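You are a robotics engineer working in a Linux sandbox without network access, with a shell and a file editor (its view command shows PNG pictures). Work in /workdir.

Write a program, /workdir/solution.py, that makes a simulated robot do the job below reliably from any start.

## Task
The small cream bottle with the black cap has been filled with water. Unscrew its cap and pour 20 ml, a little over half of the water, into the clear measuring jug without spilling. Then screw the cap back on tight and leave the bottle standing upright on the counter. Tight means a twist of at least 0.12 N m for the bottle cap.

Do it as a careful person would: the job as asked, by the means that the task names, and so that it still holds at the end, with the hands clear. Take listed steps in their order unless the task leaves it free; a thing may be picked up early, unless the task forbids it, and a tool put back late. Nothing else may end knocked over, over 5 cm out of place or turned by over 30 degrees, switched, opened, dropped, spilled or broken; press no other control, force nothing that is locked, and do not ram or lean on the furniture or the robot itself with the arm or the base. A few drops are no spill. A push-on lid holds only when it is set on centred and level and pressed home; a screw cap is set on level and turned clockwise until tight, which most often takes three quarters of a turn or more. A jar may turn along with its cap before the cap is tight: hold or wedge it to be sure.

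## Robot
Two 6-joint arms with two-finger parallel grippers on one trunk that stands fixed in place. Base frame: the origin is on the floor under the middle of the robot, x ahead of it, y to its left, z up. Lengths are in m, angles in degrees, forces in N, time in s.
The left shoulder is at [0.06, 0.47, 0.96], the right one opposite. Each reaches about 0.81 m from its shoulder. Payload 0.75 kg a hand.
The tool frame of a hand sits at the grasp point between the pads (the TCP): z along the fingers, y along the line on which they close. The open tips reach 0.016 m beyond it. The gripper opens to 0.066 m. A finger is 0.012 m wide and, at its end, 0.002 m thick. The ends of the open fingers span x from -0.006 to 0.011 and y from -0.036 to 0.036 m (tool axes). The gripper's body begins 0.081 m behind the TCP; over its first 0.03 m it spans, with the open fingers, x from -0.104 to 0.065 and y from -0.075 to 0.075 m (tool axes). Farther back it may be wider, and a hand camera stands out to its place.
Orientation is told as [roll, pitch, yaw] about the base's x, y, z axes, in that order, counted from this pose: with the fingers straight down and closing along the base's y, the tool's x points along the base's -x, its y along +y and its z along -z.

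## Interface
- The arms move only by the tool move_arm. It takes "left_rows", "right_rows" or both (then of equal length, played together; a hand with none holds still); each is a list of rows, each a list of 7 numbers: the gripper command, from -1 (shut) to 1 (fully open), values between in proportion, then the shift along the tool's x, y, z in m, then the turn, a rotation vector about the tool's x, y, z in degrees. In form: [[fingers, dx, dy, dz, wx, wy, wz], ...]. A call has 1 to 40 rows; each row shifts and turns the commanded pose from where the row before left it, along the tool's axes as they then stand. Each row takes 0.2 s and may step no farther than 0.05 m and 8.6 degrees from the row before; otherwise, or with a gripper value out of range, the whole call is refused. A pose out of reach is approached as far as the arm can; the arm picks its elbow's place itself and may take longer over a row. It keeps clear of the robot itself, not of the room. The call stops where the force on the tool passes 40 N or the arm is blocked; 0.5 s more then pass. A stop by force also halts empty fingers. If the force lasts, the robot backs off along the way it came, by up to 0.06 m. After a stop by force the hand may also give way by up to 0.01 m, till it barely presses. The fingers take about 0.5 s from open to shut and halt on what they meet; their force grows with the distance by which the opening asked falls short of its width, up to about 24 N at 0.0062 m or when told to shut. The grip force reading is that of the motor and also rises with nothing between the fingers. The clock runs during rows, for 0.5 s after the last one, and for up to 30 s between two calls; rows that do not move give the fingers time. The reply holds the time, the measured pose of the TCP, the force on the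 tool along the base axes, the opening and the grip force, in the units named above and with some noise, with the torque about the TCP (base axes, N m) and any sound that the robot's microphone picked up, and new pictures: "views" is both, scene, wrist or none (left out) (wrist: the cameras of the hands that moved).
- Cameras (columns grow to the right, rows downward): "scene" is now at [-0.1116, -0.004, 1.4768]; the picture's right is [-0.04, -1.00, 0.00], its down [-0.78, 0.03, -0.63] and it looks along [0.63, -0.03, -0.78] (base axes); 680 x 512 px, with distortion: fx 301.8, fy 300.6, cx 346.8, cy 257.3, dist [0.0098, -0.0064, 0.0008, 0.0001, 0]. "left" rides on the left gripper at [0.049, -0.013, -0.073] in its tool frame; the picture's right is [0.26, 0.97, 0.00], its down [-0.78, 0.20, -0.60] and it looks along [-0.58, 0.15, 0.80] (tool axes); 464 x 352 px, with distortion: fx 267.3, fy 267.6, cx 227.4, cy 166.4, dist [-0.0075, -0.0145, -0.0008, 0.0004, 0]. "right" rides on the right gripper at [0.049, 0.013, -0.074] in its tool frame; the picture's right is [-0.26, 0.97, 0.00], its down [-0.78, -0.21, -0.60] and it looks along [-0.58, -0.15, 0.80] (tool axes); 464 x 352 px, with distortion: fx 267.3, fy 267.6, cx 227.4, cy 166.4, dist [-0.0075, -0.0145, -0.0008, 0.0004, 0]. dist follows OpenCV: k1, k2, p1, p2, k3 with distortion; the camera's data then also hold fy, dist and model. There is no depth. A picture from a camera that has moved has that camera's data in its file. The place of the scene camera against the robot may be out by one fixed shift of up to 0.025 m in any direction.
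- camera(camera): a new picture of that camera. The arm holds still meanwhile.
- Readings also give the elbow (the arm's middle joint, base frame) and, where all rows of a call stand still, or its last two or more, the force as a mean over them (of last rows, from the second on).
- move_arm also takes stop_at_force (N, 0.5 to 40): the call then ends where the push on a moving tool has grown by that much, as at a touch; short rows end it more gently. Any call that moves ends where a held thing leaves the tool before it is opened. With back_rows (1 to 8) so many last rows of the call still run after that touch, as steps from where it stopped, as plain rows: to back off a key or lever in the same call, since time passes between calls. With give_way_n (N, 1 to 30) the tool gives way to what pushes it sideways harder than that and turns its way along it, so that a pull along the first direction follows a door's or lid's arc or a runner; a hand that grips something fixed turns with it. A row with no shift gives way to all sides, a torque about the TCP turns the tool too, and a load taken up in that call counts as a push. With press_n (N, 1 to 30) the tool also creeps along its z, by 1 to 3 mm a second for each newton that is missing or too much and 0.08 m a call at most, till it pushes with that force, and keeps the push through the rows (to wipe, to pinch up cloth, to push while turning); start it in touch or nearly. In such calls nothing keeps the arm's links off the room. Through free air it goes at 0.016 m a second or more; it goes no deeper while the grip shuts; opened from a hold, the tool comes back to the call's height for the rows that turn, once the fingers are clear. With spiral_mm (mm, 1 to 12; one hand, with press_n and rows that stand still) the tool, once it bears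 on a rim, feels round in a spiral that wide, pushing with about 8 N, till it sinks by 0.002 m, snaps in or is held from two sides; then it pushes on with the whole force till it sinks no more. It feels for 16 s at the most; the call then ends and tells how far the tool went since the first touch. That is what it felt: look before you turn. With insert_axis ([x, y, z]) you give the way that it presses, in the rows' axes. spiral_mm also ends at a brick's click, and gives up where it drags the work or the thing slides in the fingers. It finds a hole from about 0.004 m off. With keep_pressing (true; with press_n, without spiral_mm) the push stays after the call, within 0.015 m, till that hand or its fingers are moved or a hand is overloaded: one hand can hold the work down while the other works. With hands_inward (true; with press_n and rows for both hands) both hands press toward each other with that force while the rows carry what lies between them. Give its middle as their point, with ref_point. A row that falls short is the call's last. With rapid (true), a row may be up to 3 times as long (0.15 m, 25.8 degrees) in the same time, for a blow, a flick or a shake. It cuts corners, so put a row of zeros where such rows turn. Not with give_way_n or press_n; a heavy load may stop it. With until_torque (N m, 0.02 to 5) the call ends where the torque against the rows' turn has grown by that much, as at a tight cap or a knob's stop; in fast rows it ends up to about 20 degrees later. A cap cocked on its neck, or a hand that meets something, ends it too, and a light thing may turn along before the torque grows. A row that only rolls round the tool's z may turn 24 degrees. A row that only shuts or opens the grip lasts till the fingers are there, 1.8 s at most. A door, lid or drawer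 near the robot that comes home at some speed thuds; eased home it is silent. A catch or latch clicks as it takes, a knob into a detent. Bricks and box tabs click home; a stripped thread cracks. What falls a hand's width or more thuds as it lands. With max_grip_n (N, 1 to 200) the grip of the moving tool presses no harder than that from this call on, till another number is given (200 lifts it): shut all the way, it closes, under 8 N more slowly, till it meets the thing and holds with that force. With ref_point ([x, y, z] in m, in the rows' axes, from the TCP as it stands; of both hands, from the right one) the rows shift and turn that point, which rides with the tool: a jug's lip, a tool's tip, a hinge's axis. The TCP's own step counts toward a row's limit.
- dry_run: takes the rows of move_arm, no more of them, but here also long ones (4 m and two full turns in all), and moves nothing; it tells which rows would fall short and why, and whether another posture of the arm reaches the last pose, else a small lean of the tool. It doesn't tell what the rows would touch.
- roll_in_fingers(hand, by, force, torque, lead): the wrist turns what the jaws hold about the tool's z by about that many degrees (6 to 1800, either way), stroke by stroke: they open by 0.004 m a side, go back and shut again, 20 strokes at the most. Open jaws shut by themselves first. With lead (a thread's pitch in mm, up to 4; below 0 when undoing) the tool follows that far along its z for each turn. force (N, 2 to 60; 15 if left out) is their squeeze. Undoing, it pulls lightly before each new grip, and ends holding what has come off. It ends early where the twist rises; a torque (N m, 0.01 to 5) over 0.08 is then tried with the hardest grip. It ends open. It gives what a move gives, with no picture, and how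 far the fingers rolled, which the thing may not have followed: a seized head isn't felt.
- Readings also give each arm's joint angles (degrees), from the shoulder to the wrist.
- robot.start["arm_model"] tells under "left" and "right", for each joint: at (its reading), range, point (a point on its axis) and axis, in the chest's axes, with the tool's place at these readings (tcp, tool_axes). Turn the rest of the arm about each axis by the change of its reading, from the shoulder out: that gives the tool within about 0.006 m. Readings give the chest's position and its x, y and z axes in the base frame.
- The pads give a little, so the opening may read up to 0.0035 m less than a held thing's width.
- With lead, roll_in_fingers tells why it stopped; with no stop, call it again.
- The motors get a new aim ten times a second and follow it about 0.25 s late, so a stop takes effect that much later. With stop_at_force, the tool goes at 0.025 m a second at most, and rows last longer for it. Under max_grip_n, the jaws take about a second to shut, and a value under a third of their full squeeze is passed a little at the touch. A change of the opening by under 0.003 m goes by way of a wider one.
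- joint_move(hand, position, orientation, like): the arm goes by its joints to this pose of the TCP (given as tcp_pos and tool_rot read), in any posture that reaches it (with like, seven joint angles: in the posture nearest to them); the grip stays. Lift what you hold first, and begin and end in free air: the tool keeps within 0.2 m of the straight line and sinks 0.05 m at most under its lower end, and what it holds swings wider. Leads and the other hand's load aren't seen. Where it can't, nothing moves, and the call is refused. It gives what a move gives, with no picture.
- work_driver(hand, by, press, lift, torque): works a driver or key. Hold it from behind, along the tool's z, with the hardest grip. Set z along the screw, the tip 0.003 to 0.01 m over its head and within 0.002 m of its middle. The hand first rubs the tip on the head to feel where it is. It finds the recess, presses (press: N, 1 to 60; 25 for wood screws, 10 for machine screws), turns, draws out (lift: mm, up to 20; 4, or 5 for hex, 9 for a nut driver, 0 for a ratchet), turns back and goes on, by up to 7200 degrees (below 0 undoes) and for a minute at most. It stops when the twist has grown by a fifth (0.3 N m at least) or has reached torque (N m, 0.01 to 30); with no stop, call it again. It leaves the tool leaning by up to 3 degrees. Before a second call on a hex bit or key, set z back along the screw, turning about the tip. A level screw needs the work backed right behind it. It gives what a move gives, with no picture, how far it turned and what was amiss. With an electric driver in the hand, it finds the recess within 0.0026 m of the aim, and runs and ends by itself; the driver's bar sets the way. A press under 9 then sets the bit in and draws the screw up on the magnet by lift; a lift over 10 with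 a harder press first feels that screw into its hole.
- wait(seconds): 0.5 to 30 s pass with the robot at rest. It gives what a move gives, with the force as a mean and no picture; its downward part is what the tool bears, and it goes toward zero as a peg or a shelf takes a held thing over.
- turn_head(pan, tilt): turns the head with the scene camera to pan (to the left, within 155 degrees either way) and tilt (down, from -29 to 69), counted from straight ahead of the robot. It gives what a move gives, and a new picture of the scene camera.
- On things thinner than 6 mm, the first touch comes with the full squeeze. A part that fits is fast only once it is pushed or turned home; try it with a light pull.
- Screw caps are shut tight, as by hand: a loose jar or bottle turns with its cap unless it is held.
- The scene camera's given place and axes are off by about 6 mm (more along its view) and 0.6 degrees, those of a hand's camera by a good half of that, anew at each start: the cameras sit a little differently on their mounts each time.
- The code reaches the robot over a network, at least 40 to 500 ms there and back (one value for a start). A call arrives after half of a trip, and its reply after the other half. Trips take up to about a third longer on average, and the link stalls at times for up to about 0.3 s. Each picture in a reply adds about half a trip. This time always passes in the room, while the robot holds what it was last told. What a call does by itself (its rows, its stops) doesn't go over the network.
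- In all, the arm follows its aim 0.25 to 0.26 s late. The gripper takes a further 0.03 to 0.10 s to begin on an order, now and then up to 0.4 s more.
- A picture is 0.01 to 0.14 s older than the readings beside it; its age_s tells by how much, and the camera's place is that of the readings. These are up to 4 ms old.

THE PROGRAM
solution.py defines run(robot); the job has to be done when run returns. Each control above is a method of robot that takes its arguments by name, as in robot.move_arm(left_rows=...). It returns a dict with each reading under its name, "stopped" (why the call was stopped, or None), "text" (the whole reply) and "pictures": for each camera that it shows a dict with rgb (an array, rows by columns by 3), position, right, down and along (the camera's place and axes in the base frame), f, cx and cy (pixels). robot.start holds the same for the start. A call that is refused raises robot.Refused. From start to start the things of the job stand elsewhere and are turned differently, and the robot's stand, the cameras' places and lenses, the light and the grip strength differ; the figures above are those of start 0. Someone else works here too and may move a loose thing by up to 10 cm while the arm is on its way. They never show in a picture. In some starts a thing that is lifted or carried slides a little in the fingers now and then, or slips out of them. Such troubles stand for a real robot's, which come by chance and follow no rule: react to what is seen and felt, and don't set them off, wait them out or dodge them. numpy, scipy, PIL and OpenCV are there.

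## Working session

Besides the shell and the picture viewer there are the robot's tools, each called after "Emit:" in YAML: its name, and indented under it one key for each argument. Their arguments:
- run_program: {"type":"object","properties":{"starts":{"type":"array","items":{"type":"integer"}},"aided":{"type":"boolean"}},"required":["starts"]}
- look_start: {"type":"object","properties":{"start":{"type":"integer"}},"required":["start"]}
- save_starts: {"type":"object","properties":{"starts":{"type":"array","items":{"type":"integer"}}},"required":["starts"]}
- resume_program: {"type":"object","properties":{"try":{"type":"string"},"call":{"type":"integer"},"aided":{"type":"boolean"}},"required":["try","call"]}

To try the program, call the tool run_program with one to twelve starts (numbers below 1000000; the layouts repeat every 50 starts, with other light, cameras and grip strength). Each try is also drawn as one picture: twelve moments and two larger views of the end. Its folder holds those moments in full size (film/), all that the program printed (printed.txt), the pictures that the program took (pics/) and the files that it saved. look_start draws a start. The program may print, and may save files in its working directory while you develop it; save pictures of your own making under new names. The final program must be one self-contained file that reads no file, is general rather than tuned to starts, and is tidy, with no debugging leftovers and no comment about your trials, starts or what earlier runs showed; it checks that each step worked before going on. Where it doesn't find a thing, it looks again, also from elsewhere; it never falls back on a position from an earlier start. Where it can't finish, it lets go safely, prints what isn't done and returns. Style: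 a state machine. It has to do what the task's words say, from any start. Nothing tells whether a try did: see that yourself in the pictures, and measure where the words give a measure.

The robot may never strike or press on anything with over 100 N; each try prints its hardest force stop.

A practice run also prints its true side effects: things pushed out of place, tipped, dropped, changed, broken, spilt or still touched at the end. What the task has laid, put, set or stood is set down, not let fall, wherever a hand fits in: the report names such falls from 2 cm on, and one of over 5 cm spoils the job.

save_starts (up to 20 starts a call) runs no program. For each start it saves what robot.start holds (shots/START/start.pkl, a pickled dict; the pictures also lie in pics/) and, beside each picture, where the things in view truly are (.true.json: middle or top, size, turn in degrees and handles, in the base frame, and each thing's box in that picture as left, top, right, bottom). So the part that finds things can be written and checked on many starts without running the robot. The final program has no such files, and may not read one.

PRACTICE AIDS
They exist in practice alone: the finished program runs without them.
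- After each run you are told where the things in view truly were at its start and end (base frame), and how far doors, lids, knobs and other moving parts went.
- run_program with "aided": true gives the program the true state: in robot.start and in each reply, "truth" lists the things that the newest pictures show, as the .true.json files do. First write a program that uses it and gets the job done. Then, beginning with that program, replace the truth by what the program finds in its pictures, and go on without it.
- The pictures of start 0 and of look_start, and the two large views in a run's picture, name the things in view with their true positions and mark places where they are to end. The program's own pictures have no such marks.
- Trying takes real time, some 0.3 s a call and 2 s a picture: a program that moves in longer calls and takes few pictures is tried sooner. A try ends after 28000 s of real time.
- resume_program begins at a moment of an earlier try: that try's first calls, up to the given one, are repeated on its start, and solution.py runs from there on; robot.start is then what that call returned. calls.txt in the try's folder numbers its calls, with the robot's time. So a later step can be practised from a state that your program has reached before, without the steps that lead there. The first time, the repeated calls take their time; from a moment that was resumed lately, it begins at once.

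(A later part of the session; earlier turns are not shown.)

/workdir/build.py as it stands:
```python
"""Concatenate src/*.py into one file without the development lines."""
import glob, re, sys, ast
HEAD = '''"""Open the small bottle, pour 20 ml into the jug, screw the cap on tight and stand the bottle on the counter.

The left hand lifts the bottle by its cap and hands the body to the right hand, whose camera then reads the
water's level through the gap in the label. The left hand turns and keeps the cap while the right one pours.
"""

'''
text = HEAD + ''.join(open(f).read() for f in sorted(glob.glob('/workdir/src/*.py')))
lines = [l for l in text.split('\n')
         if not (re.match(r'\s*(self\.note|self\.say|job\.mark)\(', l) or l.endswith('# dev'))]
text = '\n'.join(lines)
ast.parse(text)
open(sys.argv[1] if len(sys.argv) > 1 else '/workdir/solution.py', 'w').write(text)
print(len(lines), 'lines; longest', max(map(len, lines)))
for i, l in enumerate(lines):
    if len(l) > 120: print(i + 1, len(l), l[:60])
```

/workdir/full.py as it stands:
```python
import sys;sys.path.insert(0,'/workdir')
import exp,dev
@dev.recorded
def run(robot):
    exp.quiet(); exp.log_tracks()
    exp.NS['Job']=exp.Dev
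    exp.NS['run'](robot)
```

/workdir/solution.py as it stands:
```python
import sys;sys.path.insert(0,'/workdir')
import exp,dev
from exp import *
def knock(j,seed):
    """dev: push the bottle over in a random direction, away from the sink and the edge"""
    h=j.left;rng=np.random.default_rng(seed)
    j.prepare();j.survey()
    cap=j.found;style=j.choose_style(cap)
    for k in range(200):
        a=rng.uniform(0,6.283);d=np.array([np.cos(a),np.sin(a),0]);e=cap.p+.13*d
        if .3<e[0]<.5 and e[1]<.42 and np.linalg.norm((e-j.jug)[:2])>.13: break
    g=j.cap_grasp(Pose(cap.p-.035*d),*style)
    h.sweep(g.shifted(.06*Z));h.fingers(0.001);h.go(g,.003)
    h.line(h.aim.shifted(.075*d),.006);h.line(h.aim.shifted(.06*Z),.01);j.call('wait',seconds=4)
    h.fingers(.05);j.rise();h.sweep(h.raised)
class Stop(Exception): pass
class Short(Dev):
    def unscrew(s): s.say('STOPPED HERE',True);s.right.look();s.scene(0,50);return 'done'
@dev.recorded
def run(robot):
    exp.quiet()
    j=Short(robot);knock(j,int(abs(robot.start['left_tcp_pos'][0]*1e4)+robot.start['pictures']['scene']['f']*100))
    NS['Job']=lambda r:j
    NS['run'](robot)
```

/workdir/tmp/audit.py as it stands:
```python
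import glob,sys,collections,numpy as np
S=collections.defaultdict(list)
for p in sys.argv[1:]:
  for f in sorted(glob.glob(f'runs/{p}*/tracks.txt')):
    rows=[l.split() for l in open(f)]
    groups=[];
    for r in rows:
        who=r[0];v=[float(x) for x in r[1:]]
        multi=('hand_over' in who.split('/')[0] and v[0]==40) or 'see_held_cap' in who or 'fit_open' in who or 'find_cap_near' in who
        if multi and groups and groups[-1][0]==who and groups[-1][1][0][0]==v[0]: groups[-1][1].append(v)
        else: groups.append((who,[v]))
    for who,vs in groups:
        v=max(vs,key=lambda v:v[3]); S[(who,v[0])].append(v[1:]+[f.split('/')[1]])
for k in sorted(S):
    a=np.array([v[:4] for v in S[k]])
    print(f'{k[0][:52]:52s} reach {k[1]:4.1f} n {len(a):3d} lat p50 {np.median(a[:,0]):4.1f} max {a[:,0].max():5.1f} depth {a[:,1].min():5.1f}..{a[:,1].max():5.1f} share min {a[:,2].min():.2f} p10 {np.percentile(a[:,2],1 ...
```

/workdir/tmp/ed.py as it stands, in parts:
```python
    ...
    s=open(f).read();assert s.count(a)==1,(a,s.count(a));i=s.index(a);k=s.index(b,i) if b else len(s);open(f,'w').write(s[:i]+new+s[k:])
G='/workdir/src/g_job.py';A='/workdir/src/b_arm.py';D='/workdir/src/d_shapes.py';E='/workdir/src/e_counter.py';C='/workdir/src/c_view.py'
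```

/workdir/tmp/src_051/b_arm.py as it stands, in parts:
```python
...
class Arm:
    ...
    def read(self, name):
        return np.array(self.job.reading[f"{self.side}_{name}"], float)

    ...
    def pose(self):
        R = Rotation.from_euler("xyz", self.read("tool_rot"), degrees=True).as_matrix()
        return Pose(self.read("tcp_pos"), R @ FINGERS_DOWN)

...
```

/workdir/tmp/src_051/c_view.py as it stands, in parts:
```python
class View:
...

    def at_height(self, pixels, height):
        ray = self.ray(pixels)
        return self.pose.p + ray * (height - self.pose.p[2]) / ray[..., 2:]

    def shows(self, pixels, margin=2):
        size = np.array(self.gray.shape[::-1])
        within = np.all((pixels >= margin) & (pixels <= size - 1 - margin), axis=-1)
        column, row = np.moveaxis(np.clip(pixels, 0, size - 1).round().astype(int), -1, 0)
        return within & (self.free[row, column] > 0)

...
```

```bash
cd /workdir && sed -n 330,620p src/g_job.py
```

```text
        goal = self.cap_grasp(Pose(HAND_OVER), self.lean, 0 if self.lean else SIDE_BY_SIDE)
        self.rise()
        self.left.sweep(goal, 0.025)
        self.left.settle(goal, 0.003)
        self.see_held_cap()
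        if angle_between((self.left.pose @ self.cap_in_hand).axis, Z) > 10:
            raise Setback("the bottle hangs askew")
        return "put_down" if self.lean or self.closure == "tight" else "hand_over"

    def hand_over(self):
        """Take the body with the right hand, so that its camera looks through the gap in the label."""
        left, right = self.left, self.right
        # The two arms' readings disagree by centimetres, mostly sideways; each new try looks from elsewhere.
        left_to_right = Pose((0, 0.03, -0.03)[self.tries["carry"] % 3] * X)

        def bottle():
            return left_to_right @ left.pose @ self.cap_in_hand

        def body_grasp(back):
            plain = right.facing(bottle() @ BODY_GRIP, 90)
            return Pose(plain.p, swing(Z, bottle().axis) @ plain.R) @ Pose([0, 0, -back])

        shape = behind(shut_outline, BODY, *(self.cap_in_hand.inv @ finger for finger in finger_solids(left.gap)))
        right.sweep(body_grasp(0.12))
        for back, reach, asides in ((0.12, 0.04, (-0.05, 0, 0.05)), (0.085, 0.008, (0,)), (0.05, 0.003, (0,))):
            right.go(body_grasp(back), 0.003)
            view, guess = right.look(), right.pose.inv @ bottle()
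            pose, share = best_fit(track(view, shape, guess.shifted(aside * Y), reach, 4) for aside in asides)
            if share > 0.65:
                left_to_right = right.pose @ pose @ (left.pose @ self.cap_in_hand).inv
            elif back > 0.05:
                raise Setback("the right camera does not see the cap")
            self.note("side", pose, share)
        looks = []
        for twist in (135, 45, -45, -135):
            left.roll_to(twist)
            looks.append((right.look(), right.pose.inv @ bottle()))
        view, pose = looks[-1]
        twist = (left.twist + find_window(looks) - bearing(pose, view.pose.p) + 180) % 360 - 180
        self.note("window", twist)
        left.roll_to(np.clip(twist, -170, 170))
        right.go(body_grasp(0), 0.0015, 0.01)
        self.bottle_in_hand = right.pose.inv @ bottle()
        self.grip(right)
        self.cap = left.pose @ self.cap_in_hand
        self.let_go(left, 0.04)
        return "unscrew"

    def unscrew(self):
        """Turn the cap off in one stroke, lift it, and see that the neck has stayed behind."""
        left = self.left
        self.centre_on_cap(0.03, 0.015, 0, 0)
        self.seat, self.hold, self.held_at = left.pose, self.right.pose, self.right.pose @ self.bottle_in_hand
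        left.roll_to(STROKE)
        self.grip(left)
        self.closure = "loose"
        left.roll_to(-STROKE, 10, -0.009)
        left.back_off(0.015, 0.004)
        left.roll_to(0)
        try:
            self.see_neck(self.cap, 0.008)
        except Setback:
            left.go(self.seat)
            raise
        self.closure = "open"
        left.back_off(0.025)
        self.see_bottle()
        return "set_cap_on" if self.pour_done else "go_to_jug"

    def go_to_jug(self):
        """Bring the bottle near the jug, and see with the head's camera where it truly is."""
        left, right = self.left, self.right

        def see_mouth():
            self.see_bottle()
            ring = right.pose @ self.bottle_in_hand @ RING.mean(axis=0)
            seen = find_ring(self.scene(*HEAD_POSES[1]), ring)
            if seen is not None:
                self.hand_error = seen - ring
                self.note("hand error", self.hand_error * 1000)
            return seen is not None

        left.sweep(left.facing(HAND_OVER + [-0.03, 0.2, 0.04], 0), 0.025)
        self.see_jug(HEAD_POSES[:2])
        right.sweep(self.pouring_pose().shifted(0.02 * Z), 0.025)
        self.look_about(see_mouth, "the head's camera does not see the bottle's mouth")
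        return "measure"

    def measure(self):
        """Read the level in the upright bottle, and choose how far to tip it next."""
        self.look_about(self.see_bottle, "the water's level cannot be read")
        self.full = self.full or self.level
        before, self.poured = self.poured, ML_PER_M * (self.full - self.level)
        self.note("poured", self.poured)
        missing = WANTED_ML - self.poured
        self.pour_done = missing < 0.5
        if self.pour_done:
            return "come_back"
        if self.tilt > LAST_TILT:
            raise Setback("the water does not run")
        self.deeper = np.clip((0.8 * missing - 0.25 * (self.poured - before)) / ML_PER_DEGREE, 0.2, TILT_STEP)
        return "pour"

    def pour(self):
        """Make sure that the mouth comes over the jug, which may have been moved, and pour a little."""
        right = self.right
        for _ in range(4):
            goal = self.pouring_pose()
            if np.linalg.norm(goal.p - right.pose.p) > 0.04:
                right.sweep(goal, 0.025)
            if np.linalg.norm(goal.p - right.pose.p) > 0.01:
                right.go(goal, 0.004)
            self.look_about(lambda: self.see_jug(HEAD_POSES[:3]), "the jug was not found")
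            if np.linalg.norm(self.pouring_pose().p - goal.p) < 0.01:
                break
        else:
            raise Setback("the jug does not stay in one place")
        if np.linalg.norm(goal.p - right.pose.p) > 0.01:
            right.sweep(goal, 0.025)
            right.settle(goal, 0.004)
        self.tilt += self.deeper
        self.tip(self.tilt)
        return "measure"

    def come_back(self):
        """Bring the bottle and the left hand back to where the cap came off."""
        left, right = self.left, self.right
        if self.closure == "open" and not left.holds:
            raise Setback("the cap has slipped from the fingers")
        right.sweep(self.hold, 0.025)
        self.see_bottle()
        right.go(Pose(self.held_at.p - self.hold.R @ self.bottle_in_hand.p, self.hold.R), 0.001)
        left.sweep(self.seat @ Pose([0, 0, -0.05]), 0.025)
        return "set_cap_on" if self.closure == "open" else "take_back"

    def set_cap_on(self):
        """Line the cap up over the neck and lower it; if it lands on the rim, try a little to one side."""
        left, right, neck = self.left, self.right, self.cap

        def over(lift, aside=(0, 0)):
            return Pose(neck @ [0, 0, lift] - self.seat.R @ (self.cap_in_hand.p - [*aside, 0]), self.seat.R)

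        for lift, reach in ((0.045, 0.018), (0.03, 0.006)):
            left.go(over(lift), 0.001)
            neck = self.see_neck(Pose(neck.p, self.cap.R), reach)
        for aside in 0.001 * np.array([(0, 0), (0, 0), (1, 0), (-1, 0), (0, 1), (0, -1)]):
            for reach in (0.006, 0.002):
                left.go(over(0.018), 0.0007)
                neck = self.see_neck(Pose(neck.p, self.cap.R), reach)
            left.go(over(0.015, aside), 0.0005)
            apart = left.pose.p[2] - right.pose.p[2]
            left.settle(over(0.007, aside), 0.0012, 3)
            self.note("entered", 1000 * (apart - left.pose.p[2] + right.pose.p[2]))
            if left.pose.p[2] - right.pose.p[2] < apart - 0.005:
                break
        else:
            raise Setback("the cap does not go over the neck")
        neck = self.see_neck(neck, 0.002)
        left.settle(over(0.001), 0.002, 2)
        self.cap = self.see_neck(neck, 0.002)
        return "screw_on"

    def screw_on(self):
        """The first, free part of the turn; a twist this early means that the cap sits askew."""
        left = self.left
        self.closure = "loose"
        left.roll_to(STROKE, 8, 0.004, until_torque=0.15)
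        self.note("turned", left.twist)
        if left.twist < STROKE - 20:
            raise Setback("the cap jams on the neck")
        left.fingers(0.05)
        return "tighten"

    def tighten(self):
        """Turn the cap on in small steps till the twist has grown well past what is asked."""
        left = self.left
        self.centre_on_cap(0, 0)
        left.roll_to(-STROKE)
        free = np.mean([self.twist_after(3) for _ in range(6)])
        self.grip(left)
        felt = [0, 0]
        while left.twist < STROKE and np.mean(felt[-3:]) < TIGHT_TWIST and felt[-1] < TIGHT_TWIST + 0.07:
            lately = np.mean(felt[-2:])
            felt.append(self.twist_after(10 if lately < 0.08 else 3 if lately < 0.15 else 2) - free)
        self.note("turned", left.twist, free, np.array(felt))
        if left.twist >= STROKE and np.mean(felt[-8:]) < 0.16:
            raise Setback("the cap does not take the thread")
        self.closure = "tight"
        self.let_go(left)
        return "take_back"

    def take_back(self):
        """Take the bottle from the right hand with a fresh grip of the left."""
        self.centre_on_cap(0.02, 0, -CARRY_DEPTH)
        self.grip(self.left)
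        self.let_go(self.right, 0.12)
        self.right.sweep(self.right.parking)
        self.see_held_cap()
        return "put_down"

    def put_down(self):
        """Stand the bottle on the counter; the hand rises only if the cap is clear of both fingers."""
        hand = self.left
        self.lower(BOTTLE_HEIGHT)
        self.say("touch")
        cap = hand.pose @ self.cap_in_hand
        self.let_go(hand)
        cap = self.see_cap(levelled(cap), 0.014)
        if abs((hand.pose.inv @ cap).p[1]) > 0.01:
            self.grip(hand)
            hand.line(hand.aim.shifted(0.05 * Z), 0.01)
            raise Setback("the cap clings to a finger")
        hand.line(hand.aim.shifted(0.06 * Z), 0.012)
        self.see_cap(levelled(cap), 0.008)
        self.standing = True
        return "withdraw"

    def withdraw(self):
        """Take the left hand away; a bottle that is still to be opened is then looked for again."""
        self.rise()
        self.left.sweep(self.left.raised)
        self.scene(0, 50)  # dev
        return self.try_next(["survey"]) if self.closure == "shut" and self.tries["carry"] < TRIES else "done"

    def give_up_cap(self):
        """Where the cap cannot be put back, lay it on the counter; the open bottle is then stood beside it."""
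        if self.left.holds:
            self.left.sweep(self.left.raised, 0.025)
            if self.right.holds:
                self.right.sweep(self.right.parking, 0.025)
            self.lower(CAP_HEIGHT)
            self.left.nudge(self.left.pose.shifted(0.003 * Z))
        self.let_go(self.left, 0.05)
        self.rise()
        self.closure = "bare"
        return "come_back" if self.right.holds else "withdraw"

    def recover(self):
        """Clear the hands that hold nothing, and choose how to go on from what the others hold."""
        left, right = self.left, self.right
        self.call("wait", seconds=1)
        self.scene(0, 50)  # dev
        self.say(f"recover {left.holds} {right.holds}")
        if self.closure == "open":
            right.roll_to(0, 5)
            left.back_off(0.03)
            ways = [way for way, possible in (("go_to_jug", right.holds and not self.pour_done),
                                              ("come_back", right.holds and left.holds),
                                              ("give_up_cap", True)) if possible]
        elif right.holds:
            self.let_go(left, 0.04)
            ways = {"shut": ["unscrew", "take_back"], "loose": ["unscrew", "tighten"],
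                    "tight": ["take_back"], "bare": ["come_back"]}[self.closure]
        else:
            if np.linalg.norm(right.pose.p - right.parking.p) > 0.05:
                self.let_go(right, 0.08)
                right.sweep(right.parking)
            if left.holds:
                ways = ["put_down"] if self.closure == "bare" else ["carry", "put_down"]
            else:
                self.let_go(left, 0.04)
                self.rise()
                left.sweep(left.raised)
                ways = [] if self.closure == "bare" else ["survey"]
        return self.try_next(ways)

    def try_next(self, ways):
        """The first of these states that has tries left."""
        way = next((way for way in ways if self.tries[way] < TRIES), "done")
        self.tries[way] += 1
        return way

    def report(self):
        undone = [what for what, done in (("pouring 20 ml", self.pour_done),
                                          ("screwing the cap on tight", self.closure == "tight"),
                                          ("standing the bottle on the counter", self.standing)) if not done]
        print(f"Not done: {', '.join(undone)}." if undone else f"Done; about {self.poured:.0f} ml were poured.")


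def run(robot):
    job, state, setbacks = Job(robot), "prepare", 0
    while state != "done" and setbacks < MOST_SETBACKS:
        try:
            state = getattr(job, state)()
        except Setback as setback:
            print(f"Setback in {state}: {setback}.")
            state, setbacks = "recover", setbacks + 1
        job.mark(state)
    job.report()
```

```bash
cd /workdir && cp full.py solution.py && cat tmp/sum.py | head -60 && cat tmp/sh2.sh
```

```text
from tools_l import *
import re
for d in runs(*sys.argv[1:]):
    T=open(f'runs/{d}/out.txt').read().split('\n');o=[]
    for l in T:
        w=l.split()
        if not w: continue
        if w[0] in('Setback','Done;','Not') or 'Error' in l or 'STOP' in l or 'WORDS' in l: o.append('\n    '+l[:170])
        elif len(w)>2 and w[1]=='poured' and abs(float(w[2]))>1.5: o.append(f'{float(w[2]):.1f}')
        elif len(w)>2 and w[1]=='turned' and len(w)>3: o.append(f'tw{float(w[2]):.0f}/{w[-1][:4]}')
        elif len(w)>2 and w[1]=='down': o.append('dz'+w[4].strip(']'))
        elif len(w)>2 and w[1]=='recover': o.append('\n    '+l[:120])
    print(d,' '.join(o))
#!/bin/bash
for d in /workdir/runs/$1*; do echo $(basename $d): $(grep -h "style\|Setback\|STOP\|Error\| side \| down \|touch\|gap\|== withdraw\|Done\|Not done" $d/out.txt | sed 's/.* side .* /s/; s/STOPPED HERE.*/OK/; s/\(down [^]]*]\).*/\1/; s/^[0-9]* //; s/ t [0-9.]* / /' | cut -c1-90 | tr '\n' '|' | cut -c1-900); done
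```

Emit:
run_program:
  starts: [164,165,166,167,168,169,170,171,172,173,174,175]
  aided: true

```text
start 164: the program ran to its end; ended at 545 s after 294 calls; force stops 0; side effects: none; picture: runs/054_start164/film.png
truly, at the start (base frame, m): shower gel bottle middle [0.308, 0.28, 0.845], turned 27.0 degrees; measuring jug middle [0.44, 0.013, 0.872], turned -94.0 degrees; bottle cap middle [0.308, 0.28, 0.886], turned 27.0 degrees
truly, at the end (base frame, m): shower gel bottle middle [0.314, 0.273, 0.845], turned 166.0 degrees; measuring jug middle [0.44, 0.013, 0.872], turned -93.0 degrees; bottle cap middle [0.314, 0.273, 0.886], turned 51.0 degrees; cleaning cloth middle [0.686, -0.245, 0.818]; round tray middle [0.692, -0.245, 0.815], turned -90.0 degrees

start 165: the program ran to its end; ended at 530 s after 271 calls; force stops 0; side effects: none; picture: runs/054_start165/film.png
truly, at the start (base frame, m): shower gel bottle middle [0.356, 0.245, 0.845], turned 132.0 degrees; measuring jug middle [0.364, -0.169, 0.872], turned 165.0 degrees; bottle cap middle [0.356, 0.245, 0.886], turned 132.0 degrees
truly, at the end (base frame, m): shower gel bottle middle [0.365, 0.243, 0.845], turned 175.0 degrees; measuring jug middle [0.364, -0.169, 0.872], turned 165.0 degrees; bottle cap middle [0.365, 0.243, 0.886], turned 75.0 degrees; cleaning cloth middle [0.686, -0.295, 0.818]; round tray middle [0.692, -0.295, 0.815], turned -90.0 degrees

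start 166: the program ran to its end; ended at 472 s after 251 calls; force stops 0; side effects: none; picture: runs/054_start166/film.png
truly, at the start (base frame, m): shower gel bottle middle [0.285, 0.218, 0.845], turned 21.0 degrees; measuring jug middle [0.357, -0.165, 0.872], turned -119.0 degrees; bottle cap middle [0.285, 0.218, 0.886], turned 21.0 degrees
truly, at the end (base frame, m): shower gel bottle middle [0.288, 0.213, 0.845], turned 153.0 degrees; measuring jug middle [0.357, -0.165, 0.872], turned -119.0 degrees; bottle cap middle [0.288, 0.213, 0.886], turned 50.0 degrees; cleaning cloth middle [0.636, -0.195, 0.818]
truly, parts that move: towel ring turns from 0 (shut) to 100 (open) degrees: 0 at the start, 0 to 0 on the way, 0 at the end

start 167: the program ran to its end; ended at 449 s after 253 calls; force stops 0; side effects: none; picture: runs/054_start167/film.png
truly, at the start (base frame, m): shower gel bottle middle [0.296, 0.31, 0.845], turned 57.0 degrees; measuring jug middle [0.381, -0.052, 0.872], turned 72.0 degrees; bottle cap middle [0.296, 0.31, 0.886], turned 57.0 degrees
truly, at the end (base frame, m): shower gel bottle middle [0.308, 0.311, 0.845], turned -173.0 degrees; measuring jug middle [0.381, -0.052, 0.872], turned 72.0 degrees; bottle cap middle [0.308, 0.311, 0.886], turned 61.0 degrees

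start 168: the program ran to its end; ended at 579 s after 289 calls; force stops 0; side effects: none; picture: runs/054_start168/film.png
truly, at the start (base frame, m): shower gel bottle middle [0.427, 0.289, 0.845], turned -13.0 degrees; measuring jug middle [0.487, -0.128, 0.872], turned 112.0 degrees; bottle cap middle [0.427, 0.289, 0.886], turned -13.0 degrees
truly, at the end (base frame, m): shower gel bottle middle [0.434, 0.275, 0.845], turned 177.0 degrees; measuring jug middle [0.487, -0.128, 0.872], turned 112.0 degrees; bottle cap middle [0.434, 0.275, 0.886], turned 54.0 degrees
truly, parts that move: top drawer slides from 0 (shut) to 380 (open) mm: 0 at the start, 0 to 0 on the way, 0 at the end

start 169: the program ran to its end; ended at 553 s after 313 calls; force stops 0; side effects: none; picture: runs/054_start169/film.png
truly, at the start (base frame, m): shower gel bottle middle [0.347, 0.208, 0.845], turned -92.0 degrees; measuring jug middle [0.326, -0.124, 0.872], turned 175.0 degrees; bottle cap middle [0.347, 0.208, 0.886], turned -92.0 degrees
truly, at the end (base frame, m): shower gel bottle middle [0.344, 0.193, 0.845], turned 171.0 degrees; measuring jug middle [0.326, -0.124, 0.872], turned 175.0 degrees; bottle cap middle [0.344, 0.193, 0.886], turned 59.0 degrees

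start 170: the program ran to its end; ended at 680 s after 358 calls; force stops 0; side effects: none; picture: runs/054_start170/film.png
truly, at the start (base frame, m): shower gel bottle middle [0.469, 0.08, 0.845], turned 76.0 degrees; measuring jug middle [0.401, -0.169, 0.872], turned 8.0 degrees; bottle cap middle [0.469, 0.08, 0.886], turned 76.0 degrees
truly, at the end (base frame, m): shower gel bottle middle [0.412, 0.136, 0.845], turned 165.0 degrees; measuring jug middle [0.401, -0.169, 0.872], turned 8.0 degrees; cleaning cloth middle [0.736, -0.295, 0.818]; round tray middle [0.742, -0.295, 0.815], turned -90.0 degrees; bottle cap middle [0.412, 0.136, 0.886], turned 60.0 degrees
truly, parts that move: towel ring turns from 0 (shut) to 100 (open) degrees: 0 at the start, 0 to 0 on the way, 0 at the end

start 171: the program ran to its end; ended at 436 s after 260 calls; force stops 0; side effects: none; picture: runs/054_start171/film.png
truly, at the start (base frame, m): shower gel bottle middle [0.379, 0.187, 0.845], turned 35.0 degrees; measuring jug middle [0.313, -0.146, 0.872], turned 42.0 degrees; bottle cap middle [0.379, 0.187, 0.886], turned 35.0 degrees
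truly, at the end (base frame, m): shower gel bottle middle [0.374, 0.178, 0.845], turned 165.0 degrees; measuring jug middle [0.313, -0.146, 0.872], turned 42.0 degrees; bottle cap middle [0.374, 0.178, 0.886], turned 59.0 degrees; cleaning cloth middle [0.636, -0.245, 0.818]; round tray middle [0.642, -0.245, 0.815], turned -90.0 degrees

start 172: the program ran to its end; ended at 505 s after 318 calls; force stops 0; side effects: none; picture: runs/054_start172/film.png
truly, at the start (base frame, m): shower gel bottle middle [0.297, 0.176, 0.845], turned 54.0 degrees; measuring jug middle [0.389, 0.007, 0.872], turned -72.0 degrees; bottle cap middle [0.297, 0.176, 0.886], turned 54.0 degrees
truly, at the end (base frame, m): shower gel bottle middle [0.285, 0.193, 0.845], turned 172.0 degrees; measuring jug middle [0.389, 0.007, 0.872], turned -72.0 degrees; bottle cap middle [0.285, 0.193, 0.886], turned 52.0 degrees; cleaning cloth middle [0.686, -0.245, 0.818]

start 173: the program ran to its end; ended at 546 s after 281 calls; force stops 0; side effects: none; picture: runs/054_start173/film.png
truly, at the start (base frame, m): shower gel bottle middle [0.357, 0.128, 0.845], turned -37.0 degrees; measuring jug middle [0.535, -0.054, 0.872], turned -167.0 degrees; bottle cap middle [0.357, 0.128, 0.886], turned -37.0 degrees
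truly, at the end (base frame, m): shower gel bottle middle [0.357, 0.13, 0.845], turned 158.0 degrees; measuring jug middle [0.535, -0.054, 0.872], turned -167.0 degrees; bottle cap middle [0.357, 0.13, 0.886], turned 55.0 degrees; cleaning cloth middle [0.736, -0.295, 0.818]; round tray middle [0.742, -0.295, 0.815], turned -90.0 degrees

start 174: the program ran to its end; ended at 573 s after 347 calls; force stops 0; side effects: none; picture: runs/054_start174/film.png
truly, at the start (base frame, m): shower gel bottle middle [0.469, 0.065, 0.845], turned 16.0 degrees; measuring jug middle [0.403, -0.134, 0.872], turned 115.0 degrees; bottle cap middle [0.469, 0.065, 0.886], turned 16.0 degrees
truly, at the end (base frame, m): shower gel bottle middle [0.412, 0.149, 0.845], turned 168.0 degrees; measuring jug middle [0.403, -0.134, 0.872], turned 115.0 degrees; bottle cap middle [0.412, 0.149, 0.886], turned 63.0 degrees
truly, parts that move: basin stopper slides from 0 (shut) to 13 (open) mm: 13 at the start, 13 to 13 on the way, 13 at the end

start 175: the program ran to its end; ended at 475 s after 263 calls; force stops 0; side effects: none; picture: runs/054_start175/film.png
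truly, at the start (base frame, m): shower gel bottle middle [0.513, 0.19, 0.845], turned 85.0 degrees; measuring jug middle [0.421, -0.003, 0.872], turned 28.0 degrees; bottle cap middle [0.513, 0.19, 0.886], turned 85.0 degrees
truly, at the end (base frame, m): shower gel bottle middle [0.475, 0.219, 0.845], turned -177.0 degrees; measuring jug middle [0.421, -0.003, 0.872], turned 28.0 degrees; bottle cap middle [0.475, 0.219, 0.886], turned 82.0 degrees
truly, parts that move: basin stopper slides from 0 (shut) to 13 (open) mm: 13 at the start, 13 to 13 on the way, 13 at the end
```

```bash
cd /workdir && ./py tmp/sum.py 054; ./py tmp/audit.py 054
```

```text
054_start164 1.7 4.6 11.8 17.5 19.6 tw-41/0.28 dz-8.5 
    Done; about 20 ml were poured.
054_start165 7.9 15.9 18.8 20.3 tw-44/0.27 dz-4.7 
    Done; about 20 ml were poured.
054_start166 5.3 12.3 17.1 19.1 20.1 tw-43/0.37 dz-6.8 
    Done; about 20 ml were poured.
054_start167 5.2 11.6 18.2 20.3 tw-26/0.35 dz-6.7 
    Done; about 20 ml were poured.
054_start168 1.7 7.4 14.9 18.0 19.1 20.3 tw-25/0.34 dz-7.3 
    Done; about 20 ml were poured.
054_start169 2.7 9.4 15.8 18.8 20.3 tw-24/0.37 dz-7.9 
    Done; about 20 ml were poured.
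054_start170 dz-6.9 4.7 11.8 15.3 18.8 20.1 tw-40/0.34 dz-6.5 
    Done; about 20 ml were poured.
054_start171 3.4 9.2 16.5 19.7 tw-40/0.33 dz-6.4 
    Done; about 20 ml were poured.
054_start172 3.1 9.6 16.3 19.0 19.9 tw-23/0.36 dz-5.3 
    Done; about 20 ml were poured.
054_start173 2.2 7.0 15.2 18.2 19.8 tw-47/0.27 dz-9.3 
    Done; about 20 ml were poured.
054_start174 dz-1.7 4.9 10.8 17.5 19.1 20.4 tw-54/0.27 dz-4.7 
    Done; about 20 ml were poured.
054_start175 3.7 10.5 16.4 19.1 20.3 tw-46/0.31 dz-5.7 
    Done; about 20 ml were poured.
find_cap_near/look_closer/survey                     reach 20.0 n  14 lat p50  2.3 max   4.3 depth -11.5.. 10.2 share min 0.97 p10 0.97 shown min 90
fit_open_bottle/see_bottle/come_back                 reach  2.0 n  12 lat p50  0.0 max   0.3 depth  -1.0..  0.3 share min 0.71 p10 0.76 shown min 100
fit_open_bottle/see_bottle/come_back                 reach 12.0 n  12 lat p50  0.3 max   0.6 depth  -0.1..  2.5 share min 0.72 p10 0.76 shown min 100
fit_open_bottle/see_bottle/look_about                reach  2.0 n  79 lat p50  0.0 max   1.8 depth  -1.3..  0.6 share min 0.34 p10 0.66 shown min 43
fit_open_bottle/see_bottle/look_about                reach 12.0 n  79 lat p50  0.1 max   4.4 depth -11.0..  1.2 share min 0.48 p10 0.65 shown min 43
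fit_open_bottle/see_bottle/see_mouth                 reach  2.0 n  25 lat p50  0.1 max   1.4 depth  -1.2..  1.3 share min 0.40 p10 0.62 shown min 43
fit_open_bottle/see_bottle/see_mouth                 reach 12.0 n  25 lat p50  0.3 max   2.5 depth -10.8..  3.9 share min 0.48 p10 0.62 shown min 45
fit_open_bottle/see_bottle/unscrew                   reach  2.0 n  12 lat p50  0.1 max   0.2 depth  -0.1..  0.2 share min 0.88 p10 0.89 shown min 45
fit_open_bottle/see_bottle/unscrew                   reach 12.0 n  12 lat p50  2.2 max   3.9 depth  -7.1.. -2.4 share min 0.89 p10 0.89 shown min 44
hand_over/run/run                                    reach  3.0 n  12 lat p50  1.4 max   4.2 depth  -2.6..  0.4 share min 0.85 p10 0.92 shown min 26
hand_over/run/run                                    reach  8.0 n  12 lat p50  2.1 max   4.2 depth  -3.9..  1.6 share min 0.96 p10 0.97 shown min 27
hand_over/run/run                                    reach 40.0 n  12 lat p50 20.9 max  36.6 depth -14.1.. 15.6 share min 0.93 p10 0.95 shown min 28
see_cap/close_in/centre_on_cap                       reach  6.0 n  72 lat p50  0.5 max   1.8 depth  -6.1..  0.5 share min 0.62 p10 0.71 shown min 90
see_cap/close_in/centre_on_cap                       reach 12.0 n  12 lat p50  1.0 max   1.7 depth  -0.5..  1.6 share min 0.74 p10 0.74 shown min 90
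see_cap/close_in/centre_on_cap                       reach 14.0 n  12 lat p50  0.9 max   2.6 depth  -3.1..  2.4 share min 0.69 p10 0.73 shown min 90
see_cap/close_in/centre_on_cap                       reach 18.0 n  12 lat p50  1.7 max   3.7 depth  -0.4..  3.5 share min 0.74 p10 0.77 shown min 90
see_cap/close_in/pick_up                             reach  6.0 n  14 lat p50  1.9 max   3.1 depth  -2.8.. -0.5 share min 0.91 p10 0.94 shown min 90
see_cap/close_in/pick_up                             reach 18.0 n  14 lat p50  2.1 max   3.9 depth  -2.9.. -0.1 share min 0.92 p10 0.93 shown min 90
see_cap/close_in/pick_up                             reach 20.0 n  14 lat p50  2.9 max   7.7 depth  -4.7.. -0.3 share min 0.77 p10 0.79 shown min 90
see_cap/put_down/run                                 reach  8.0 n  14 lat p50  2.6 max   5.5 depth   0.3..  3.6 share min 0.93 p10 0.97 shown min 90
see_cap/put_down/run                                 reach 14.0 n  14 lat p50  3.8 max   7.1 depth  -3.7..  1.9 share min 0.93 p10 0.94 shown min 86
see_cap/see_held_cap/carry                           reach  6.0 n  14 lat p50  0.1 max   1.5 depth  -0.1..  3.5 share min 0.85 p10 0.90 shown min 48
see_cap/see_held_cap/pick_up                         reach  6.0 n  14 lat p50  1.4 max   3.8 depth  -0.7..  0.5 share min 1.00 p10 1.00 shown min 48
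see_cap/see_held_cap/take_back                       reach  6.0 n  12 lat p50  0.3 max   2.0 depth  -0.7..  0.9 share min 1.00 p10 1.00 shown min 50
see_neck/set_cap_on/run                              reach  0.7 n  16 lat p50  0.0 max   0.1 depth  -0.3..  0.6 share min 0.67 p10 0.68 shown min 53
see_neck/set_cap_on/run                              reach  2.0 n  68 lat p50  0.2 max   2.4 depth  -1.9..  1.8 share min 0.63 p10 0.71 shown min 19
see_neck/set_cap_on/run                              reach  6.0 n  40 lat p50  0.5 max   3.0 depth  -0.9..  7.7 share min 0.63 p10 0.70 shown min 44
see_neck/set_cap_on/run                              reach 18.0 n  12 lat p50  4.8 max   6.9 depth -10.1..  2.2 share min 0.61 p10 0.62 shown min 70
see_neck/unscrew/run                                 reach  2.7 n  12 lat p50  1.0 max   2.6 depth  -0.9..  1.8 share min 0.75 p10 0.79 shown min 54
see_neck/unscrew/run                                 reach  8.0 n  12 lat p50  1.2 max   3.0 depth  -2.9..  1.1 share min 0.64 p10 0.68 shown min 53
```

```bash
cd /workdir && ./py build.py solution.py && grep -n "note\|say(\|# dev\|truth\|open(\|print(" solution.py; cat > tmp/lint.py <<'EOF'
import ast,sys,re
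src=open('/workdir/solution.py').read()
t=ast.parse(src)
names=[n.name for n in ast.walk(t) if isinstance(n,(ast.FunctionDef,ast.ClassDef))]
for n in set(names):
    c=len(re.findall(r'\b'+n+r'\b',src))
    if c<2: print('unused',n)
for n in t.body:
    if isinstance(n,ast.Assign):
        for x in ast.walk(n.targets[0]):
            if isinstance(x,ast.Name) and len(re.findall(r'\b'+x.id+r'\b',src))<2: print('unused const',x.id)
# unused locals
for f in ast.walk(t):
    if isinstance(f,ast.FunctionDef):
        st={x.id for x in ast.walk(f) if isinstance(x,ast.Name) and isinstance(x.ctx,ast.Store)}
        ld={x.id for x in ast.walk(f) if isinstance(x,ast.Name) and isinstance(x.ctx,ast.Load)}
        args={a.arg for a in f.args.args}
        u=(st|args)-ld-{'_','self'}
        if u: print(f.name,u)
EOF
./py tmp/lint.py
```

```text
1410 lines; longest 120
1398:        print(f"Not done: {', '.join(undone)}." if undone else f"Done; about {self.poured:.0f} ml were poured.")
1407:            print(f"Setback in {state}: {setback}.")
unused __matmul__
unused at_height
```

Emit:
run_program:
  starts: [176,177,178,179,200,201]

```text
start 176: the program ran to its end; ended at 474 s after 293 calls; force stops 0; side effects: none; picture: runs/055_start176/film.png
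truly, at the start (base frame, m): shower gel bottle middle [0.318, 0.28, 0.845], turned -17.0 degrees; measuring jug middle [0.407, -0.216, 0.872], turned -61.0 degrees; bottle cap middle [0.318, 0.28, 0.886], turned -17.0 degrees
truly, at the end (base frame, m): shower gel bottle middle [0.316, 0.281, 0.845], turned 161.0 degrees; measuring jug middle [0.407, -0.216, 0.872], turned -61.0 degrees; bottle cap middle [0.316, 0.281, 0.886], turned 78.0 degrees; cleaning cloth middle [0.686, -0.245, 0.818]; round tray middle [0.692, -0.245, 0.815], turned -90.0 degrees
Done; about 20 ml were poured.

start 177: the program ran to its end; ended at 486 s after 291 calls; force stops 0; side effects: none; picture: runs/055_start177/film.png
truly, at the start (base frame, m): shower gel bottle middle [0.504, 0.249, 0.845], turned 142.0 degrees; measuring jug middle [0.419, -0.157, 0.872], turned 24.0 degrees; bottle cap middle [0.504, 0.249, 0.886], turned 142.0 degrees
truly, at the end (base frame, m): shower gel bottle middle [0.483, 0.234, 0.845], turned 170.0 degrees; measuring jug middle [0.419, -0.157, 0.872], turned 24.0 degrees; bottle cap middle [0.483, 0.234, 0.886], turned 86.0 degrees
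truly, parts that move: towel ring turns from 0 (shut) to 100 (open) degrees: 0 at the start, 0 to 0 on the way, 0 at the end
Done; about 20 ml were poured.

start 178: the program ran to its end; ended at 532 s after 306 calls; force stops 0; side effects: none; picture: runs/055_start178/film.png
truly, at the start (base frame, m): shower gel bottle middle [0.508, 0.092, 0.845], turned -67.0 degrees; measuring jug middle [0.46, -0.133, 0.872], turned -114.0 degrees; bottle cap middle [0.508, 0.092, 0.886], turned -67.0 degrees
truly, at the end (base frame, m): shower gel bottle middle [0.43, 0.161, 0.845], turned 154.0 degrees; measuring jug middle [0.46, -0.133, 0.872], turned -114.0 degrees; bottle cap middle [0.43, 0.161, 0.886], turned 47.0 degrees; cleaning cloth middle [0.736, -0.296, 0.818]; round tray middle [0.742, -0.295, 0.815], turned -90.0 degrees
Done; about 20 ml were poured.

start 179: the program ran to its end; ended at 477 s after 253 calls; force stops 0; side effects: none; picture: runs/055_start179/film.png
truly, at the start (base frame, m): shower gel bottle middle [0.446, 0.226, 0.845], turned -101.0 degrees; measuring jug middle [0.363, -0.162, 0.872], turned -107.0 degrees; bottle cap middle [0.446, 0.226, 0.886], turned -101.0 degrees
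truly, at the end (base frame, m): shower gel bottle middle [0.455, 0.216, 0.845], turned 178.0 degrees; measuring jug middle [0.363, -0.162, 0.872], turned -107.0 degrees; bottle cap middle [0.455, 0.216, 0.886], turned 74.0 degrees
truly, parts that move: towel ring turns from 0 (shut) to 100 (open) degrees: 0 at the start, 0 to 0 on the way, 0 at the end
Done; about 20 ml were poured.

start 200: the program ran to its end; ended at 602 s after 311 calls; force stops 0; side effects: none; picture: runs/055_start200/film.png
truly, at the start (base frame, m): shower gel bottle middle [0.241, 0.228, 0.845], turned 97.0 degrees; measuring jug middle [0.298, -0.219, 0.872], turned 107.0 degrees; bottle cap middle [0.241, 0.228, 0.886], turned 97.0 degrees
truly, at the end (base frame, m): shower gel bottle middle [0.273, 0.228, 0.845], turned 143.0 degrees; measuring jug middle [0.298, -0.219, 0.872], turned 107.0 degrees; bottle cap middle [0.273, 0.228, 0.886], turned 37.0 degrees; cleaning cloth middle [0.636, -0.245, 0.818]; round tray middle [0.642, -0.245, 0.815], turned -90.0 degrees
truly, parts that move: towel ring turns from 0 (shut) to 100 (open) degrees: 0 at the start, 0 to 0 on the way, 0 at the end
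Done; about 21 ml were poured.

start 201: the program ran to its end; ended at 500 s after 274 calls; force stops 0; side effects: none; picture: runs/055_start201/film.png
truly, at the start (base frame, m): shower gel bottle middle [0.475, 0.162, 0.845], turned -165.0 degrees; measuring jug middle [0.378, -0.26, 0.872], turned 55.0 degrees; bottle cap middle [0.475, 0.162, 0.886], turned -165.0 degrees
truly, at the end (base frame, m): shower gel bottle middle [0.458, 0.193, 0.845], turned 162.0 degrees; measuring jug middle [0.378, -0.26, 0.872], turned 55.0 degrees; cleaning cloth middle [0.686, -0.296, 0.818]; bottle cap middle [0.458, 0.193, 0.886], turned 39.0 degrees; round tray middle [0.692, -0.295, 0.815], turned -90.0 degrees
truly, parts that move: basin stopper slides from 0 (shut) to 13 (open) mm: 13 at the start, 13 to 13 on the way, 13 at the end
Done; about 20 ml were poured.
```

```bash
cd /workdir && cat > tmp/e99.py <<'EOF'
p='/workdir/src/c_view.py'
s=open(p).read()
old='''    def at_height(self, pixels, height):
        ray = self.ray(pixels)
        return self.pose.p + ray * (height - self.pose.p[2]) / ray[..., 2:]

'''
assert old in s
open(p,'w').write(s.replace(old,''))
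EOF
./py tmp/e99.py; grep -n "\.ray(\|def ray" src/*.py; cat runs/055_start200/printed.txt
```

```text
src/c_view.py:29:    def ray(self, pixels):
Done; about 21 ml were poured.
```

View /workdir/runs/055_start200/film.png

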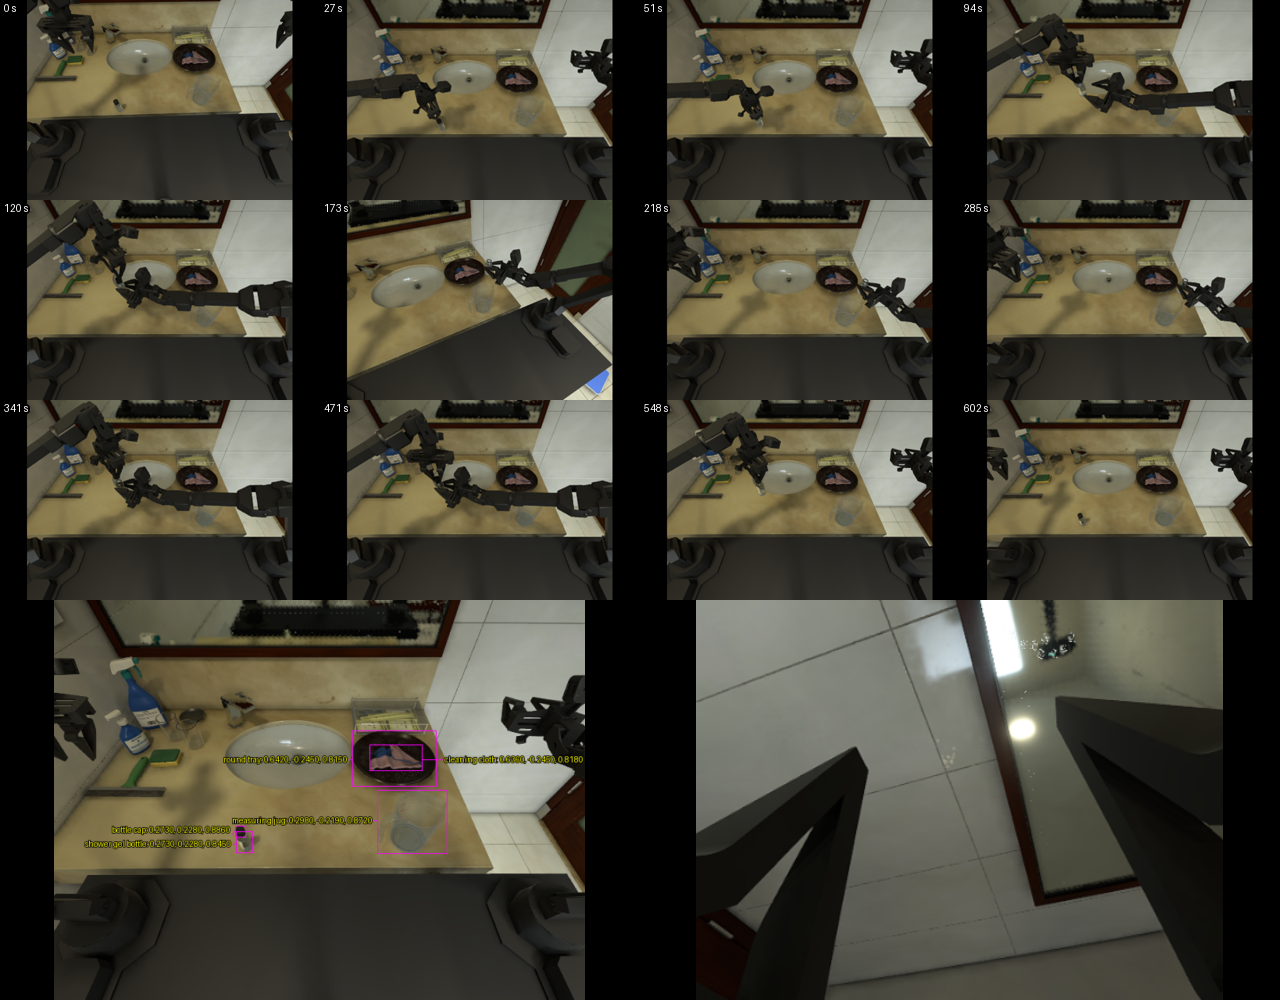

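```bash
cd /workdir && cat > tmp/e99.py <<'EOF'
import re
p='/workdir/src/c_view.py'
s=open(p).read()
a=s.index('    def ray(self, pixels):'); b=s.index('    def shows(self')
open(p,'w').write(s[:a]+s[b:])
EOF
./py tmp/e99.py; grep -n "\.ray(\|at_height" src/*.py exp.py dev.py; ./py build.py solution.py; ./py tmp/lint.py; sed -n 1,30p solution.py; md5sum solution.py; cp solution.py tmp/solution_v1.py
```

```text
1399 lines; longest 120
unused __matmul__
"""Open the small bottle, pour 20 ml into the jug, screw the cap on tight and stand the bottle on the counter.

The left hand lifts the bottle by its cap and hands the body to the right hand, whose camera then reads the
water's level through the gap in the label. The left hand turns and keeps the cap while the right one pours.
"""

from collections import Counter
from itertools import product

import cv2
import numpy as np
from scipy.ndimage import gaussian_filter1d, map_coordinates
from scipy.optimize import minimize
from scipy.spatial.transform import Rotation

X, Y, Z = np.eye(3)
FINGERS_DOWN = np.diag([-1.0, 1.0, -1.0])


def unit(v):
    return v / np.linalg.norm(v, axis=-1, keepdims=True)


def turn(vector):
    """Rotation matrix of a rotation vector in degrees."""
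    return cv2.Rodrigues(np.radians(np.asarray(vector, float)))[0]


def turn_vector(matrix):
    return Rotation.from_matrix(matrix).as_rotvec(degrees=True)
b07e67dbc1d2cb7669a5d8904a81510e  solution.py
```

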